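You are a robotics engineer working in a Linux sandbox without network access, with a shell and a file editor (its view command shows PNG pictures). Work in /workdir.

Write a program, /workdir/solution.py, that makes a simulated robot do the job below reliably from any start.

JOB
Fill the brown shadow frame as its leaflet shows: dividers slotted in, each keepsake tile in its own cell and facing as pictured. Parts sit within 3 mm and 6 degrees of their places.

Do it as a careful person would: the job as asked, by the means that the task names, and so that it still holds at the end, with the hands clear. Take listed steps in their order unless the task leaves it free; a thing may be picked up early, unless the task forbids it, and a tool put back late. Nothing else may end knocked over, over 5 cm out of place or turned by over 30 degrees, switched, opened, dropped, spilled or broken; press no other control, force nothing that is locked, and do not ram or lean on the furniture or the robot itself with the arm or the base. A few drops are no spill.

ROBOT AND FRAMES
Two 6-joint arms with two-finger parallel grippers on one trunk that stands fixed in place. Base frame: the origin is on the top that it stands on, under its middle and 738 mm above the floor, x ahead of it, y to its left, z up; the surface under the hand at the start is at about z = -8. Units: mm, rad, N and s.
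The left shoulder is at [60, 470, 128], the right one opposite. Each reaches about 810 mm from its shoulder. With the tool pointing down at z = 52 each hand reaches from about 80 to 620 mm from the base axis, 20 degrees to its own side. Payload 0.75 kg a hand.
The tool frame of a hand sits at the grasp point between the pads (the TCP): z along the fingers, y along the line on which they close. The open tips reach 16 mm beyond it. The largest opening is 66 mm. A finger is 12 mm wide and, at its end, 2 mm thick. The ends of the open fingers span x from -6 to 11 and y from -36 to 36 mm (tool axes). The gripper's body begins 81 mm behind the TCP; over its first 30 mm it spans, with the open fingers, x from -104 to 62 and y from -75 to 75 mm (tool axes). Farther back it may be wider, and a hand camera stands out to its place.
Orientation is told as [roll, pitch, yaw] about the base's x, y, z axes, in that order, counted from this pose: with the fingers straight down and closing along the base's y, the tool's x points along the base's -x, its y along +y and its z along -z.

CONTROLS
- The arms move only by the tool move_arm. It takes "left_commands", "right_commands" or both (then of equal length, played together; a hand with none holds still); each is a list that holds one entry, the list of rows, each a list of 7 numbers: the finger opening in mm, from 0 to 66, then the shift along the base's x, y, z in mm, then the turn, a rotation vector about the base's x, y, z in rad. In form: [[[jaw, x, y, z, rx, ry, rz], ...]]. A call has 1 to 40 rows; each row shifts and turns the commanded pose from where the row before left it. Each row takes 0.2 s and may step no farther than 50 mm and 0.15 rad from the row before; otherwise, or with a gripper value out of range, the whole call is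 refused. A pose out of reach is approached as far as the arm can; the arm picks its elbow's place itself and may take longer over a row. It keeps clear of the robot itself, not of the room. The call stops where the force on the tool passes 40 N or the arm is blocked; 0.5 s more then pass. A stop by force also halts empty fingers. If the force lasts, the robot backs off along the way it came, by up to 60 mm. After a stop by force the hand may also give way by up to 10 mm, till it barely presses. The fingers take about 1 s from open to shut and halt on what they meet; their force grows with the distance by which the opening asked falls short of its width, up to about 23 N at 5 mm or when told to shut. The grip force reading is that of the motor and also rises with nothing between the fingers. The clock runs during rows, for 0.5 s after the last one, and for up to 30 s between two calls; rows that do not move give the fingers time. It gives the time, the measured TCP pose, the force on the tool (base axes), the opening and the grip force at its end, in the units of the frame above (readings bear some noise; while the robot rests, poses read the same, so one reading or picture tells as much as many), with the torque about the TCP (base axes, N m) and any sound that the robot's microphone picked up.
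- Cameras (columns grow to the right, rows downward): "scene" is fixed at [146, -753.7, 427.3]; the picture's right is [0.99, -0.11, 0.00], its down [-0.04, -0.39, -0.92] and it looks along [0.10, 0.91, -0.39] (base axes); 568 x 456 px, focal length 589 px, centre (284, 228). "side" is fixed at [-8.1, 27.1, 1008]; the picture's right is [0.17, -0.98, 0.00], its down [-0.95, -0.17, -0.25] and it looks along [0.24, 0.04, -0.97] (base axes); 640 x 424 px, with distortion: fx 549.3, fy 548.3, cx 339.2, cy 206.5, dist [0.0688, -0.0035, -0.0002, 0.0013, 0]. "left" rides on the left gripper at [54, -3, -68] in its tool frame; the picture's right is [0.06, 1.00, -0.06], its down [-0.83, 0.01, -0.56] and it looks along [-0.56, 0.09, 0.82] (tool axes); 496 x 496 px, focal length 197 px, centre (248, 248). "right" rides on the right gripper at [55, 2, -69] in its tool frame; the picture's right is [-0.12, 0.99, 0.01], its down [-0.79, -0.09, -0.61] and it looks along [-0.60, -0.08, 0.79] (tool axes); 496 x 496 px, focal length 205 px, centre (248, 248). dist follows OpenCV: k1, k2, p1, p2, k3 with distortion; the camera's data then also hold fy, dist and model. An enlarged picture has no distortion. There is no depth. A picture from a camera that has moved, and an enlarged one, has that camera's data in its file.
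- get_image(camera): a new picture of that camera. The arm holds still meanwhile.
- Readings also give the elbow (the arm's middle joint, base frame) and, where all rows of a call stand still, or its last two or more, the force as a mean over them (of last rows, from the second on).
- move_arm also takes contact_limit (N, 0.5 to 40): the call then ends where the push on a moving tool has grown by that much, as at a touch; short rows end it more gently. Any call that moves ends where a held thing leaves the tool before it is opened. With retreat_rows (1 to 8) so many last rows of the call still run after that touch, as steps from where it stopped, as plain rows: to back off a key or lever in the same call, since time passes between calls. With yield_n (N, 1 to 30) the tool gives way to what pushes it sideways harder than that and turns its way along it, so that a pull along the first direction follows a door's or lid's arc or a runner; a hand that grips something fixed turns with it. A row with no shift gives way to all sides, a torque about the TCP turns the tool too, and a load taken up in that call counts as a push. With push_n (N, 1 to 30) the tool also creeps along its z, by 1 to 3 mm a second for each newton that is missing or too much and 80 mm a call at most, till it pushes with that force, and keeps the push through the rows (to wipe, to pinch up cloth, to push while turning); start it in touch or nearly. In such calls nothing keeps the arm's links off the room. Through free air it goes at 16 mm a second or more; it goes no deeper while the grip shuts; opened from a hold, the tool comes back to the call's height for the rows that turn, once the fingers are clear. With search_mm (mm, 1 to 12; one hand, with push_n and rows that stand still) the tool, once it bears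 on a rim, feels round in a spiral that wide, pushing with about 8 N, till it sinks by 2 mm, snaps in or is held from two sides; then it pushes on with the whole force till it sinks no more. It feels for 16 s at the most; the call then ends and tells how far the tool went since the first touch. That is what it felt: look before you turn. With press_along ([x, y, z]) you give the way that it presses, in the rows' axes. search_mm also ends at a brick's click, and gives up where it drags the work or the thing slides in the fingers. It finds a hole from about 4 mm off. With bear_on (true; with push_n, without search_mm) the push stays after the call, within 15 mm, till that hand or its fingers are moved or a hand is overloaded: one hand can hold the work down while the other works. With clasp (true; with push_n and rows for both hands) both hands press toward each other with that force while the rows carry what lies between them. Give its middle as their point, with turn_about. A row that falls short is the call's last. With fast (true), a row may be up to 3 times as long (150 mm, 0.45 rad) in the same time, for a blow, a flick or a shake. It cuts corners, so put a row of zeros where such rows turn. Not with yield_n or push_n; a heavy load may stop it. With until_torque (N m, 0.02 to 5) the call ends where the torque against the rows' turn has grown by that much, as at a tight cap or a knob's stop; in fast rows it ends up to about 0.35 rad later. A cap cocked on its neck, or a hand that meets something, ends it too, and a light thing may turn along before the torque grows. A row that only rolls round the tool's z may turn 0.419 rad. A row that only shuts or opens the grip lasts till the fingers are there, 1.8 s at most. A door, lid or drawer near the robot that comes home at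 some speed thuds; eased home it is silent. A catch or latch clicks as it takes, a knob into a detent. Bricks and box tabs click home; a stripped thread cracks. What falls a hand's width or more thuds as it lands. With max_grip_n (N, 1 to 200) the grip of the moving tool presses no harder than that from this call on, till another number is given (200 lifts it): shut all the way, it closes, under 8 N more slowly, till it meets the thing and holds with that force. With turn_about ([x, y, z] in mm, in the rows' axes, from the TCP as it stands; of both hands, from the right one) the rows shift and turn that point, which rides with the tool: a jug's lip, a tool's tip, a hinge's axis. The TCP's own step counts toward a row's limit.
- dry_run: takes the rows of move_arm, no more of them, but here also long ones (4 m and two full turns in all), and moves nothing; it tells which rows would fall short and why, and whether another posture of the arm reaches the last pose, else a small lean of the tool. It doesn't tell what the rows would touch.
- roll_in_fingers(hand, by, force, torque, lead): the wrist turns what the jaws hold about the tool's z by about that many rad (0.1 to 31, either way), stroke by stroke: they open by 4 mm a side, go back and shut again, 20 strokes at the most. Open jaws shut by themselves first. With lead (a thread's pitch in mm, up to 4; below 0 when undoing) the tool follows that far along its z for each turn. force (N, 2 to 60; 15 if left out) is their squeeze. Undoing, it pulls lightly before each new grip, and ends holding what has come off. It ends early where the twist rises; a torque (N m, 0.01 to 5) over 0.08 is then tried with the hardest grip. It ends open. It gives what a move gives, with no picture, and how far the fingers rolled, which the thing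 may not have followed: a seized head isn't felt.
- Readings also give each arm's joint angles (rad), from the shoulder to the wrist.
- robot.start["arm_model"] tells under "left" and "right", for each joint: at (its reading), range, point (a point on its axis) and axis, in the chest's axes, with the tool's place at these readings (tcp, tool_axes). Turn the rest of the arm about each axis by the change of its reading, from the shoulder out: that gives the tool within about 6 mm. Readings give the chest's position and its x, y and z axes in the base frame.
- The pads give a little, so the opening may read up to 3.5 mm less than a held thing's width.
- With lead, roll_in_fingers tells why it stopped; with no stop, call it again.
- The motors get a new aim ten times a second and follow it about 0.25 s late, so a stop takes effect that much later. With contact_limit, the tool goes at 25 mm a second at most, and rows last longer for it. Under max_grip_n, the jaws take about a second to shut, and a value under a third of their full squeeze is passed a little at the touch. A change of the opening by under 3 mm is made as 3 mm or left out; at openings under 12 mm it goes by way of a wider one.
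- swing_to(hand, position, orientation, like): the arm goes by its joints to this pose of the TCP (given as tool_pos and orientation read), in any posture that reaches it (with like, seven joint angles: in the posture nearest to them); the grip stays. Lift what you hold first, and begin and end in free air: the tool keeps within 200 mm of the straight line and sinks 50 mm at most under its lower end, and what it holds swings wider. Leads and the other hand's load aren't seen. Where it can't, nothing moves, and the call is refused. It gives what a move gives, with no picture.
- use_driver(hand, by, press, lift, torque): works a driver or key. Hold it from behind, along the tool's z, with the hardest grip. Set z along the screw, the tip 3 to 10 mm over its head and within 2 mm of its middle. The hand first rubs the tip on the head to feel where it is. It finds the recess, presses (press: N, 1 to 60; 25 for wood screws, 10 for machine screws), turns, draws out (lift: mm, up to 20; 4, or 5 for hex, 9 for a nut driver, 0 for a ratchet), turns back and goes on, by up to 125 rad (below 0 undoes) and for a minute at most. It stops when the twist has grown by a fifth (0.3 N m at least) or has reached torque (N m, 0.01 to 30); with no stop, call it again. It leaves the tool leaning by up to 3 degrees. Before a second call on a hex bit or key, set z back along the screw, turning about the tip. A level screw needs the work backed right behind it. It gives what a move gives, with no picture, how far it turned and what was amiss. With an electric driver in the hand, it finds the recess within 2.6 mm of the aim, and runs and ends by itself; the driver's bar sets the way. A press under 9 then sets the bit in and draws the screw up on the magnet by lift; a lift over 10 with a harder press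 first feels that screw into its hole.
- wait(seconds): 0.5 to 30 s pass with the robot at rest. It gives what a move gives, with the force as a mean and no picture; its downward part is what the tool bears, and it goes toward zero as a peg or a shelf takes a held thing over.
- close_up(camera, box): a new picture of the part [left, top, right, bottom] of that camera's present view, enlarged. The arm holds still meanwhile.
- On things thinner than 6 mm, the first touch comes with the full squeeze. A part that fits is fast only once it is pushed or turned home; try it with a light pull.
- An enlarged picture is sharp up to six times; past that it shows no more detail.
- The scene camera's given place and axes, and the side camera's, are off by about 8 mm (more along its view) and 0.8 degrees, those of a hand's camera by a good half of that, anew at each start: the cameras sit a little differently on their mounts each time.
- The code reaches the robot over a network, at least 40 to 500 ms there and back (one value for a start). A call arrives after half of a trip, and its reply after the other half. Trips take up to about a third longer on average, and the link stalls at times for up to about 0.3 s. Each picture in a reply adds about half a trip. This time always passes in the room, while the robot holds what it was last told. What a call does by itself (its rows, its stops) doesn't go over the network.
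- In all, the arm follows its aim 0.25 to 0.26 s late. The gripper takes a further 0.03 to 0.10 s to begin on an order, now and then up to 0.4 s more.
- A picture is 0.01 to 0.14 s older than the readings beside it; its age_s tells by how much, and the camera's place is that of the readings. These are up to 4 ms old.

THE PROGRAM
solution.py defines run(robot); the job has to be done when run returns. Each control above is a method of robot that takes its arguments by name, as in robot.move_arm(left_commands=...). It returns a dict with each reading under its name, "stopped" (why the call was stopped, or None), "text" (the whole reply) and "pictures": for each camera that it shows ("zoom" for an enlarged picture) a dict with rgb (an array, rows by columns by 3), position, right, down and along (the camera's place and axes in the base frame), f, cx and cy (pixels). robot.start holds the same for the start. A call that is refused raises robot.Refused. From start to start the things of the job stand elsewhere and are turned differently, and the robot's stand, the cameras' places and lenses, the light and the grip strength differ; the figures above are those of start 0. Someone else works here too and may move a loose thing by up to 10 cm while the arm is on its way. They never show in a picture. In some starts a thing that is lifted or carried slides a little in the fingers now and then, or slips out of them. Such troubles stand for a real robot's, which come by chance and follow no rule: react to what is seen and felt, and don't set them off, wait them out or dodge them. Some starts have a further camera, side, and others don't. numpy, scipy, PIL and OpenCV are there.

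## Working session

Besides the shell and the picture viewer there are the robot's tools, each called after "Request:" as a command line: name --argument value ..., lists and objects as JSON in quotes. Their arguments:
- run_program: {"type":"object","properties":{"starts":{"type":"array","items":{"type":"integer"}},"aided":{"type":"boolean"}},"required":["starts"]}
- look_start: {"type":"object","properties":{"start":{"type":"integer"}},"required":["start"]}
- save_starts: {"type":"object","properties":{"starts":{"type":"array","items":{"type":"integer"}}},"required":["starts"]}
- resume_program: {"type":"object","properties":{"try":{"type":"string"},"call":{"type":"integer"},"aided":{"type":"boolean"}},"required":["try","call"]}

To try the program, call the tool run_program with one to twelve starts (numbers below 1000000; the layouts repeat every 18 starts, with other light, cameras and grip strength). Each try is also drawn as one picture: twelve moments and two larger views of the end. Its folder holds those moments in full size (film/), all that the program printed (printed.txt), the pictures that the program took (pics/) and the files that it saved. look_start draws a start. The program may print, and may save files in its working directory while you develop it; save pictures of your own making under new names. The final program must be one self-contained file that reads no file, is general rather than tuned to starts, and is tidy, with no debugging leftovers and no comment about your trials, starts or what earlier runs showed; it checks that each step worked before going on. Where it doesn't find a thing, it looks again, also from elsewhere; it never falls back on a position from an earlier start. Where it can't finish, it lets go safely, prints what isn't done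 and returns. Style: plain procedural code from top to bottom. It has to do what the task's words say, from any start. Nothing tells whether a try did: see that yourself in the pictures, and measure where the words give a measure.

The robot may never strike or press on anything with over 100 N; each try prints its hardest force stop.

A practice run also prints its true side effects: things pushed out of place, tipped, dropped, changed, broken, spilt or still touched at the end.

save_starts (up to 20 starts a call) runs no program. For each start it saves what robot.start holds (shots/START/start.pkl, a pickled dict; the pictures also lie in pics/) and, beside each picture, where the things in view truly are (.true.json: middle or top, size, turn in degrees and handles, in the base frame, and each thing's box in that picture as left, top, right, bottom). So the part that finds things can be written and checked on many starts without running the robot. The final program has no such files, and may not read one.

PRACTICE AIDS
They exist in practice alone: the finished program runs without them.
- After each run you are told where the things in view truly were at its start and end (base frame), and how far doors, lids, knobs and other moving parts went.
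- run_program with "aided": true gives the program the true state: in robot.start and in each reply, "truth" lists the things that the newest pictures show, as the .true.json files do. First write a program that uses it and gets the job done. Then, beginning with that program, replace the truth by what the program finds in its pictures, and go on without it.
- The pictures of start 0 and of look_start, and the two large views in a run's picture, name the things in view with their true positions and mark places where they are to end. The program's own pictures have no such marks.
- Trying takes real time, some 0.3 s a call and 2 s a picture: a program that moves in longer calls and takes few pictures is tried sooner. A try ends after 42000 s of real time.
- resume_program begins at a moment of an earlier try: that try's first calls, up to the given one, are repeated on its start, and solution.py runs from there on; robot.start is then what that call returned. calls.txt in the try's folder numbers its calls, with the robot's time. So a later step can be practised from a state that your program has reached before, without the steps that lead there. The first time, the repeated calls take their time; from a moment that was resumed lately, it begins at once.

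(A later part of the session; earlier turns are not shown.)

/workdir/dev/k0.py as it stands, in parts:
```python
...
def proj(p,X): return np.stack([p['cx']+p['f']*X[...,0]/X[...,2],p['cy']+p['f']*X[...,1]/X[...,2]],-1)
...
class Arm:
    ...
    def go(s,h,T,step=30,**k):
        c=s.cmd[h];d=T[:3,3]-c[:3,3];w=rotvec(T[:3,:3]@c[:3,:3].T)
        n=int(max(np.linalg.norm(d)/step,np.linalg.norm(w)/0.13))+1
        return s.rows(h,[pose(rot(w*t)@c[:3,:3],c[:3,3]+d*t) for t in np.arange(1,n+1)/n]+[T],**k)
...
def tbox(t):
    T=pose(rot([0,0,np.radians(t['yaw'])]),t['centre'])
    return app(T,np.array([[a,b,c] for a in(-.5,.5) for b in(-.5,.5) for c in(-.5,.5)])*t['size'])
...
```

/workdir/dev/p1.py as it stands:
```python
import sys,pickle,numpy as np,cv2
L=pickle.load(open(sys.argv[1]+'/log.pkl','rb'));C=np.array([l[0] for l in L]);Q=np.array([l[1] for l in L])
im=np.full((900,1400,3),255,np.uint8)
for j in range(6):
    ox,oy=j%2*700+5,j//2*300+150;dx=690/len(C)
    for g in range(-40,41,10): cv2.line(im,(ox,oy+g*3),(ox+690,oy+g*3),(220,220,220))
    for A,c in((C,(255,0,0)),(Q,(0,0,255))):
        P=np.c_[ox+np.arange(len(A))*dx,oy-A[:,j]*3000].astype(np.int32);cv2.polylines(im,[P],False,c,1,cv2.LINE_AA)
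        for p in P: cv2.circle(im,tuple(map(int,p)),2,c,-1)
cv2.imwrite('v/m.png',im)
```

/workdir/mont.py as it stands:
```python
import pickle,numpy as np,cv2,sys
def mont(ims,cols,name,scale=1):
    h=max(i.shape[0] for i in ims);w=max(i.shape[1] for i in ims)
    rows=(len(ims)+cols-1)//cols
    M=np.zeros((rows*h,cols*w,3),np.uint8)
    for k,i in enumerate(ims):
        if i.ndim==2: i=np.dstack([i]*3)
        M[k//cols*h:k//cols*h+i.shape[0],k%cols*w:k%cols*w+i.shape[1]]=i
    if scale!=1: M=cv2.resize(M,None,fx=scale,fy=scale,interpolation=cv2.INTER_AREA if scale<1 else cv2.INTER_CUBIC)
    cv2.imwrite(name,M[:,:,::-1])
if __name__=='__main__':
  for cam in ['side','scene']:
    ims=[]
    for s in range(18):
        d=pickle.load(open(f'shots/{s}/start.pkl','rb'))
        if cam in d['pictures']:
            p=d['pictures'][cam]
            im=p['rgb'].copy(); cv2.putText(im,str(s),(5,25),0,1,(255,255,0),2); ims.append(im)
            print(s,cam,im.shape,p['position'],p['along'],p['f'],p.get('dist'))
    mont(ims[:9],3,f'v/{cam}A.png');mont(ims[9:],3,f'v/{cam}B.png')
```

Request:
run_program --starts '[17]' --aided true

```text
start 17: the program ran to its end; ended at 216 s after 115 calls; force stops 0; side effects: none; picture: runs/007_start17/film.png
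truly, at the start (base frame, mm): shadow frame middle [225.0, 49.0, 8.0], turned -99.0 degrees; long divider middle [165.0, 269.0, 13.0], turned -99.0 degrees; short divider middle [252.0, 234.0, 13.0], turned 80.0 degrees; long divider middle [203.0, 270.0, 13.0], turned -99.0 degrees; short divider middle [289.0, 227.0, 13.0], turned 80.0 degrees; toy truck tile middle [131.0, -320.0, 12.0], turned 97.0 degrees; thread spool tile middle [150.0, -199.0, 14.0], turned 136.0 degrees; heart tile middle [91.0, -30.0, 11.0], turned 178.0 degrees; star tile middle [217.0, -279.0, 11.0], turned 6.0 degrees; photo block tile middle [284.0, -106.0, 11.0], turned -63.0 degrees; frame leaflet middle [462.0, 18.0, 122.0], turned -91.0 degrees; divider stand middle [234.0, 237.0, 2.0], turned -100.0 degrees
truly, at the end (base frame, mm): shadow frame middle [225.0, 49.0, 8.0], turned -99.0 degrees; long divider middle [165.0, 269.0, 13.0], turned -99.0 degrees; short divider middle [252.0, 234.0, 13.0], turned 80.0 degrees; long divider middle [203.0, 270.0, 13.0], turned -99.0 degrees; short divider middle [289.0, 227.0, 13.0], turned 80.0 degrees; toy truck tile middle [131.0, -320.0, 12.0], turned 97.0 degrees; thread spool tile middle [150.0, -199.0, 14.0], turned 136.0 degrees; heart tile middle [91.0, -30.0, 11.0], turned 178.0 degrees; star tile middle [217.0, -279.0, 11.0], turned 6.0 degrees; photo block tile middle [284.0, -106.0, 11.0], turned -63.0 degrees; divider stand middle [234.0, 237.0, 2.0], turned -100.0 degrees; frame leaflet middle [462.0, 18.0, 122.0], turned -91.0 degrees; pink album page middle [249.0, -505.0, 14.0], turned -100.0 degrees; title cover middle [344.0, -523.0, 13.0], turned -100.0 degrees; page rest middle [331.0, -593.0, 3.0], turned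 -100.0 degrees; yellow album page middle [440.0, -540.0, 14.0], turned -100.0 degrees
```

```bash
cd /workdir; python3 dev/p1.py $(ls -d runs/* | tail -1)
```

```text
(no output)
```

View /workdir/v/m.png

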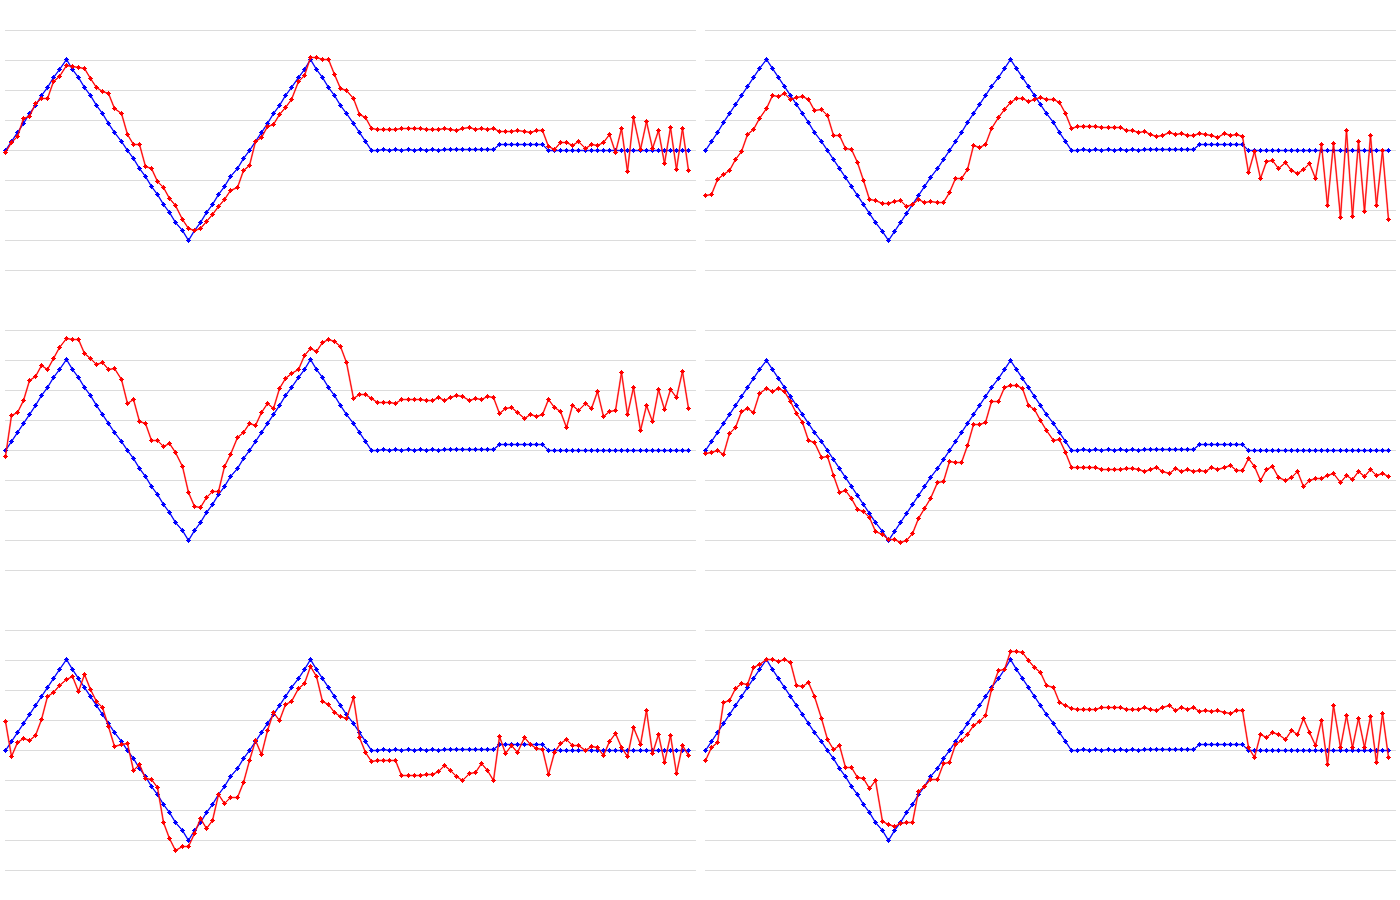

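```bash
cd /workdir; mkdir -p src; cat > src/10_geometry.py <<'E'
"""Fill the shadow frame as its leaflet shows.

The hand cameras find the frame, and each arm is calibrated on it. The leaflet is read, then the long dividers, the
short dividers and the tiles go in. Every part is measured by fitting a model of its edges to pictures: before it is
gripped, in the fingers, over its seat and after it is let go. Units: mm, rad, N.
"""
import itertools

import cv2
import numpy as np
from scipy.optimize import least_squares
from scipy.spatial.transform import Rotation

# ---------------------------------------------------------------- geometry

DOWN = np.diag([-1.0, 1.0, -1.0])
inv = np.linalg.inv
norm = np.linalg.norm


def rot(vector):
    return cv2.Rodrigues(np.asarray(vector, float))[0]


def rotvec(matrix):
    return Rotation.from_matrix(matrix).as_rotvec()


def pose(turn, place):
    result = np.eye(4)
    result[:3, :3] = turn
    result[:3, 3] = place
    return result


def shift(x, y, z):
    return pose(np.eye(3), (x, y, z))


def spin(x, y, z):
    return pose(rot((x, y, z)), (0, 0, 0))


def apply(transform, points):
    return np.asarray(points, float) @ transform[:3, :3].T + transform[:3, 3]


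def difference(goal, now):
    """The shift and the turn that lead from one pose to another."""
    return np.r_[goal[:3, 3] - now[:3, 3], rotvec(goal[:3, :3] @ now[:3, :3].T)]


def nudged(transform, step, pivot):
    turn = rot(step[3:6])
    return pose(turn, pivot - turn @ pivot + step[:3]) @ transform


def yaw_of(transform):
    return np.arctan2(transform[1, 0], transform[0, 0])


def lean_of(transform):
    return np.arccos(np.clip(transform[2, 2], -1, 1))


def wrapped(angle):
    return (angle + np.pi) % (2 * np.pi) - np.pi


def unit(vector):
    return vector / (norm(vector, axis=-1, keepdims=True) + 1e-12)


def grid(*axes):
    return np.array(list(itertools.product(*axes)), float)


def pointing_down(x, y, z, yaw):
    return pose(rot((0, 0, yaw)) @ DOWN, (x, y, z))
E
cat > src/20_arm.py <<'E'
# ---------------------------------------------------------------- arms

JOINTS = [0, 1, 3, 4, 5, 6]
OPEN = 66.0
SLACK = np.array([0.004, 0.011, 0.008, 0.003, 0.003, 0.006])
STEP_NOISE = np.array([0.0006, 0.0007, 0.0013, 0.0013, 0.002, 0.0015])


def camera_pose(picture):
    axes = np.c_[picture["right"], picture["down"], picture["along"]]
    return pose(Rotation.from_matrix(axes).as_matrix(), picture["position"])


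def make_arm(robot, name):
    """All that is known of one arm. "q" are its joints as read, "aim" as commanded; read plus "offset" is true."""
    start = robot.start
    model = start["arm_model"][name]
    chest = pose(Rotation.from_matrix(np.transpose(start["chest axes"])).as_matrix(), start["chest position"])
    home = chest @ pose(Rotation.from_matrix(np.transpose(model["tool_axes"])).as_matrix(), model["tcp"])
    lens = start["pictures"].get(name) or robot.get_image(camera=name)["pictures"][name]
    arm = dict(robot=robot, name=name, side=1 if name == "left" else -1, home=home, lens=lens,
               zero=np.array(model["at"])[JOINTS], range=np.array(model["range"])[JOINTS],
               points=apply(chest, model["point"])[JOINTS], axes=unit(np.array(model["axis"])[JOINTS] @ chest[:3, :3].T),
               told_mount=inv(home) @ camera_pose(lens), offset=np.zeros(6), jaw=OPEN, load=None,
               lead=np.c_[np.zeros(6), SLACK], lead_doubt=np.array([np.diag([1e-4, (s / 2) ** 2]) for s in SLACK]))
    arm["mount"] = arm["told_mount"]
    take_reading(arm, start)
    arm["aim"] = arm["q"]
    return arm


def forward(arm, q):
    """The tool's pose at these joint angles, and its Jacobian."""
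    chain = np.eye(4)
    points, axes = np.zeros((2, 6, 3))
    for j, (point, axis) in enumerate(zip(arm["points"], arm["axes"])):
        points[j], axes[j] = apply(chain, point), chain[:3, :3] @ axis
        turn = rot(axis * (q[j] - arm["zero"][j]))
        chain = chain @ pose(turn, point - turn @ point)
    tool = chain @ arm["home"]
    return tool, np.c_[np.cross(axes, tool[:3, 3] - points), axes].T


def inverse(arm, goal, q):
    for _ in range(25):
        tool, jacobian = forward(arm, q)
        step = np.linalg.lstsq(jacobian, difference(goal, tool), rcond=None)[0]
        q = q + step * min(1, 0.4 / (np.abs(step).max() + 1e-12))
        if np.abs(step).max() < 1e-6:
            break
    return q


def joints_for(arm, goal):
    """The read joint angles that truly bring the tool to a pose, or None where that is not comfortably in reach."""
    out = apply(goal, (0, 0, -200)) - arm["points"][1]
    q = np.array([np.arctan2(out[1], out[0]) * arm["axes"][0, 2], 0.1, 1.6, 0.0, 1.44, 0.0])
    q[5] = wrapped(yaw_of(goal) - yaw_of(forward(arm, q)[0])) * np.sign(forward(arm, q)[1][5, 5])
    q = wrapped(inverse(arm, goal, q))
    reached = np.abs(difference(goal, forward(arm, q)[0])).max() < 1e-3 and q[2] > 0.5 and q[4] > 0.2
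    q = q - arm["offset"]
    inside = np.all(q > arm["range"][:, 0] + 0.1) and np.all(q < arm["range"][:, 1] - 0.1)
    return q if reached and inside else None


def tool_pose(arm):
    return forward(arm, arm["q"] + arm["offset"])[0]


def take_reading(arm, reply):
    name = arm["name"]
    turn = Rotation.from_euler("xyz", reply[name + "_orientation"]).as_matrix() @ DOWN
    arm["q"] = inverse(arm, pose(turn, reply[name + "_tool_pos"]), np.array(reply[name + "_joint angles"])[JOINTS])
    arm["opening"] = reply[name + "_opening"]
    arm["force"] = np.array(reply[name + "_force"])


def rows_through(arm, aims):
    poses = [forward(arm, q)[0] for q in [arm["aim"]] + list(aims)]
    return [[float(arm["jaw"])] + difference(b, a).tolist() for a, b in zip(poses, poses[1:])]


def send(arm, aims, **options):
    """Command a list of joint angles. Tells whether all of them were played."""
    for first in range(0, len(aims), 40):
        part = aims[first:first + 40]
        reply = arm["robot"].move_arm(**{arm["name"] + "_commands": [rows_through(arm, part)]}, **options)
        take_reading(arm, reply)
        arm["aim"] = part[-1]
        if reply["stopped"] or np.abs(arm["aim"] - arm["q"]).max() > 0.15:
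            print("The", arm["name"], "arm stopped:", reply["stopped"])
            log(reply["text"][:400])  # DEV
            arm["aim"] = arm["q"] + arm["lead"][:, 0]
            arm["lead_doubt"][:, 0, 0] += 4e-4
            return False
    return True


def learn_lead(arm, ways, noise):
    """A sliding joint trails its aim by a sag plus or minus a slack: a Kalman filter follows both."""
    for j in np.flatnonzero(ways):
        row = np.array([1.0, ways[j]])
        doubt = arm["lead_doubt"][j]
        gain = doubt @ row / (row @ doubt @ row + noise[j] ** 2)
        arm["lead"][j] += gain * (arm["aim"][j] - arm["q"][j] - row @ arm["lead"][j])
        arm["lead_doubt"][j] = doubt - np.outer(gain, row @ doubt) + np.diag([STEP_NOISE[j] ** 2, 2e-8])
    arm["lead"][:, 1] = np.clip(arm["lead"][:, 1], 0.001, 0.04)


def line_of_joints(arm, q_from, q_to, pace):
    """Joint angles, one set a row, that carry the tool along a straight line and ease in and out."""
    a, b = (forward(arm, q + arm["offset"])[0] for q in (q_from, q_to))
    marks = [forward(arm, q)[0] for q in np.linspace(q_from, q_to, 9)]
    turn = 8 * max(norm(difference(v, u)[3:]) for u, v in zip(marks, marks[1:]))
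    speeds = np.r_[0.4, np.ones(int(max(norm(b[:3, 3] - a[:3, 3]) / pace, turn / 0.12))), 0.6, 0.3, 0.1]
    line = []
    for part in np.cumsum(speeds) / speeds.sum():
        q = q_from + (q_to - q_from) * part + arm["offset"]
        goal = pose(forward(arm, q)[0][:3, :3], a[:3, 3] + (b[:3, 3] - a[:3, 3]) * part)
        line.append(inverse(arm, goal, q) - arm["offset"])
    return line


def glide(arm, goal, pace=30, free=True):
    """Move straight to a pose. With free, the way is known to be clear, and what the joints trail by is learnt."""
    q_to = joints_for(arm, goal)
    if q_to is None:
        return False
    line = np.array([arm["q"]] + line_of_joints(arm, arm["q"], q_to, pace))
    ways = np.clip((line[1:] - line[np.maximum(np.arange(len(line) - 1) - 3, 0)]) / 0.004, -1, 1)
    done = send(arm, list(line[1:] + arm["lead"][:, 0] + ways * arm["lead"][:, 1]))
    arm["lead_doubt"][:, 0, 0] += min(0.015, 0.05 * np.abs(line[-1] - line[0]).max()) ** 2
    if done and free:
        learn_lead(arm, np.trunc(ways[-1]), np.full(6, 0.005))
    return done


def miss_of(arm, goal, point, weights):
    """How far a point that rides with the tool is from its goal, weighted along the tool's axes, and its Jacobian."""
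    tool, jacobian = forward(arm, arm["q"] + arm["offset"])
    jacobian[:3] += np.cross(jacobian[3:].T, tool[:3, :3] @ point).T
    scale = np.diag(weights) @ np.kron(np.eye(2), tool[:3, :3].T)
    return scale @ difference(goal @ shift(*point), tool @ shift(*point)), scale @ jacobian


def step_joints(arm, step, free=True):
    """Turn some joints by a little; the others get an aim in the middle of their slack, so that they stay."""
    before, ways = arm["q"], np.sign(step)
    aim = before + step + arm["lead"][:, 0] + ways * arm["lead"][:, 1]
    count = int(np.abs(aim - arm["aim"]).max() / 0.015) + 2
    done = send(arm, list(np.linspace(arm["aim"], aim, count + 1)[1:]))
    went = arm["q"] - before
    if done and free:
        learn_lead(arm, np.where(np.abs(went) > 0.002, np.sign(went), ways), 2 * STEP_NOISE)
    return done


def best_step(miss, jacobian):
    """Every joint that moves adds scatter: choose the set of joints that leaves the least expected miss."""
    scatter = (norm(jacobian, axis=0) * STEP_NOISE) ** 2
    options = []
    for used in grid(*[(0, 1)] * 6)[1:].astype(bool):
        step = np.zeros(6)
        part = jacobian[:, used]
        step[used] = np.linalg.solve(part.T @ part + np.diag(0.004 * (part ** 2).sum(0)), part.T @ miss)
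        options.append((norm(miss - jacobian @ step) ** 2 + scatter[used].sum(), step))
    return min(options, key=lambda option: option[0])[1]


def settle(arm, goal, within, point=(0, 0, 10), weights=(1, 1, 1, 30, 30, 40), tries=12):
    """Work the tool onto a nearby pose in free air, against the joints' friction."""
    for n in range(tries):
        miss, jacobian = miss_of(arm, goal, point, weights)
        if norm(miss) < within:
            break
        if not step_joints(arm, best_step(miss, jacobian)):
            break
    STAT.append((within, n, norm(miss)))  # DEV
    return norm(miss_of(arm, goal, point, weights)[0]) < within


def set_jaw(arm, opening, **options):
    arm["jaw"] = float(np.clip(opening, 0, OPEN))
    return send(arm, [arm["aim"]] * 2, **options)
E
cat > dev/head.py <<'E'
import pickle, time
STAT=[]
np.set_printoptions(suppress=True,linewidth=200,precision=2)
def log(*a): print(*a,file=open('log.txt','a'))
E
cat > solution.py <<'E'
import sys; sys.path.insert(0,'/workdir/dev')
for f in ['src/10_geometry.py','dev/head.py','src/20_arm.py']: exec(open('/workdir/'+f).read())
import v0,k0
def zoom(arm,P,margin=8):
    p=arm['lens'];C=tool_pose(arm)@arm['mount'];uv=k0.proj(p,apply(inv(C),P))
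    lo=np.clip(uv.min(0)-margin,0,466);hi=np.clip(uv.max(0)+margin,lo+30,496)
    return arm['robot'].close_up(camera=arm['name'],box=[int(x) for x in (*lo,*hi)])['pictures']['zoom']
def aimat(cam,c,yaw):
    R=rot([0,0,yaw])@DOWN;v=unit(R@np.array([-0.15,0,1]));w=unit(c-cam)
    R=rot(unit(np.cross(v,w))*np.arccos(v@w))@R
    return pose(R,cam-R@[54,0,-68])
def run(robot):
    L,R=make_arm(robot,'left'),make_arm(robot,'right');out=[]
    L['offset']=np.radians([-1.08,0.29,-0.3,1.03,1.98,0.15]);L['mount']=pose(rot(np.radians([0.06,0.32,-0.15])),[-2.03,-4.38,-1.56])@L['mount']
    R['offset']=np.radians([-0.26,-0.39,0.13,2.55,-1.6,0.94]);R['mount']=pose(rot(np.radians([-0.25,-0.41,0.94])),[-1.88,-0.16,4.44])@R['mount']
    def rec(tag,a,p): out.append((tag,a['name'],tool_pose(a),a['mount'],a['opening'],p))
    for a in(L,R): glide(a,pointing_down(260,380*a['side'],280,0))
    tr=robot.start['truth'];rng=np.random.default_rng(0)
    F=[t for t in tr if t['name']=='shadow frame'][0]
    for a in (L,R):
        glide(a,pointing_down(200,49,60,-1.3*a['side']))
        for o in (66,45,25,4):
            set_jaw(a,o)
            for sg in(-1,1): rec('finger',a,zoom(a,apply(tool_pose(a),[[0,sg*(o/2+4),5]]),45))
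            rec('fingers',a,robot.get_image(camera=a['name'])['pictures'][a['name']])
        for i in range(10):
            g=pointing_down(235+rng.uniform(-3,3),49+rng.uniform(-3,3),50+rng.uniform(-3,3),-1.3*a['side']+rng.uniform(-.03,.03))
            if i==0: glide(a,g)
            settle(a,g,0.5,weights=(1,1,.5,20,40,86),tries=20)
            rec('fine',a,robot.close_up(camera=a['name'],box=[0,0,496,496])['pictures']['zoom'])
        set_jaw(a,66);glide(a,shift(0,0,80)@g)
        for t in tr:
            if ('tile' in t['name'] and a is R) or ('stand' in t['name'] and a is L):
                c=np.array(t['centre']);big=a is L
                for i in range(6):
                    az=i*2*np.pi/5+np.radians(t['yaw'])+.4;rr=(75 if not big else 110)*(i<5)
                    if glide(a,aimat(c+[rr*np.cos(az),rr*np.sin(az),160+90*big],c,-.8*a['side'])):
                        rec(t['name'],a,zoom(a,k0.tbox(t)))
        if a is R:
            glide(a,pointing_down(230,-100,250,0))
            glide(a,aimat(np.array([190,-40,370.]),np.array([420,0,60.]),0.2))
            rec('leaf',a,robot.get_image(camera=a['name'])['pictures'][a['name']])
        glide(a,pointing_down(260,380*a['side'],280,0))
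    robot.close_up(camera='side',box=[180,0,430,165])
    print([(s[1],round(s[2],2)) for s in STAT])
    pickle.dump((robot.start,out),open('log.pkl','wb'))
E
```

```text
(no output)
```

Request:
run_program --starts '[17]' --aided true

```text
start 17: the program ran to its end; ended at 432 s after 335 calls; force stops 0; side effects: none; picture: runs/008_start17/film.png
truly, at the start (base frame, mm): shadow frame middle [225.0, 49.0, 8.0], turned -99.0 degrees; long divider middle [165.0, 269.0, 13.0], turned -99.0 degrees; short divider middle [252.0, 234.0, 13.0], turned 80.0 degrees; long divider middle [203.0, 270.0, 13.0], turned -99.0 degrees; short divider middle [289.0, 227.0, 13.0], turned 80.0 degrees; toy truck tile middle [131.0, -320.0, 12.0], turned 97.0 degrees; thread spool tile middle [150.0, -199.0, 14.0], turned 136.0 degrees; heart tile middle [91.0, -30.0, 11.0], turned 178.0 degrees; star tile middle [217.0, -279.0, 11.0], turned 6.0 degrees; photo block tile middle [284.0, -106.0, 11.0], turned -63.0 degrees; frame leaflet middle [462.0, 18.0, 122.0], turned -91.0 degrees; divider stand middle [234.0, 237.0, 2.0], turned -100.0 degrees
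truly, at the end (base frame, mm): shadow frame middle [225.0, 49.0, 8.0], turned -99.0 degrees; long divider middle [165.0, 269.0, 13.0], turned -99.0 degrees; short divider middle [252.0, 234.0, 13.0], turned 80.0 degrees; long divider middle [203.0, 270.0, 13.0], turned -99.0 degrees; short divider middle [289.0, 227.0, 13.0], turned 80.0 degrees; toy truck tile middle [131.0, -320.0, 12.0], turned 97.0 degrees; thread spool tile middle [150.0, -199.0, 14.0], turned 136.0 degrees; heart tile middle [91.0, -30.0, 11.0], turned 178.0 degrees; star tile middle [217.0, -279.0, 11.0], turned 6.0 degrees; photo block tile middle [284.0, -106.0, 11.0], turned -63.0 degrees; pink album page middle [249.0, -505.0, 14.0], turned -100.0 degrees; divider stand middle [234.0, 237.0, 2.0], turned -100.0 degrees; title cover middle [344.0, -523.0, 13.0], turned -100.0 degrees; page rest middle [331.0, -593.0, 3.0], turned -100.0 degrees; yellow album page middle [440.0, -540.0, 14.0], turned -100.0 degrees; back cover middle [223.0, -647.0, 30.0], turned -100.0 degrees
[(7, np.float64(0.49)), (19, np.float64(0.29)), (16, np.float64(0.42)), (15, np.float64(0.35)), (11, np.float64(0.27)), (2, np.float64(0.37)), (18, np.float64(0.49)), (5, np.float64(0.49)), (3, np.float64(0.49)), (4, np.float64(0.43)), (3, np.float64(0.37)), (1, np.float64(0.43)), (2, np.float64(0.43)), (5, np.float64(0.23)), (12, np.float64(0.42)), (19, np.float64(1.86)), (19, np.float64(0.4)), (19, np.float64(1.1)), (1, np.float64(0.4)), (19, np.float64(0.53))]
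```

```bash
cd /workdir; python3 - <<'E'
import pickle,glob,collections
from mont import mont
st,out=pickle.load(open(sorted(glob.glob('runs/*'))[-1]+'/log.pkl','rb'))
G=collections.defaultdict(list)
for o in out: G[o[0]].append(o[-1]['rgb'])
print({k:len(v) for k,v in G.items()})
T=[k for k in G if 'tile' in k]
mont([G[k][i] for i in (-1,0,2) for k in T],5,'v/m.png',.7)
import cv2
z=cv2.imread(sorted(glob.glob(sorted(glob.glob('runs/*'))[-1]+'/pics/*zoom.png'))[-1])[:,:,::-1]
mont([G['finger'][0],G['finger'][5],G['divider stand'][1],G['divider stand'][-1],G['fine'][0],z],3,'v/m2.png',.9)
E
```

```text
{'finger': 16, 'fingers': 8, 'fine': 20, 'divider stand': 6, 'toy truck tile': 6, 'thread spool tile': 6, 'heart tile': 4, 'star tile': 6, 'photo block tile': 4, 'leaf': 1}
```

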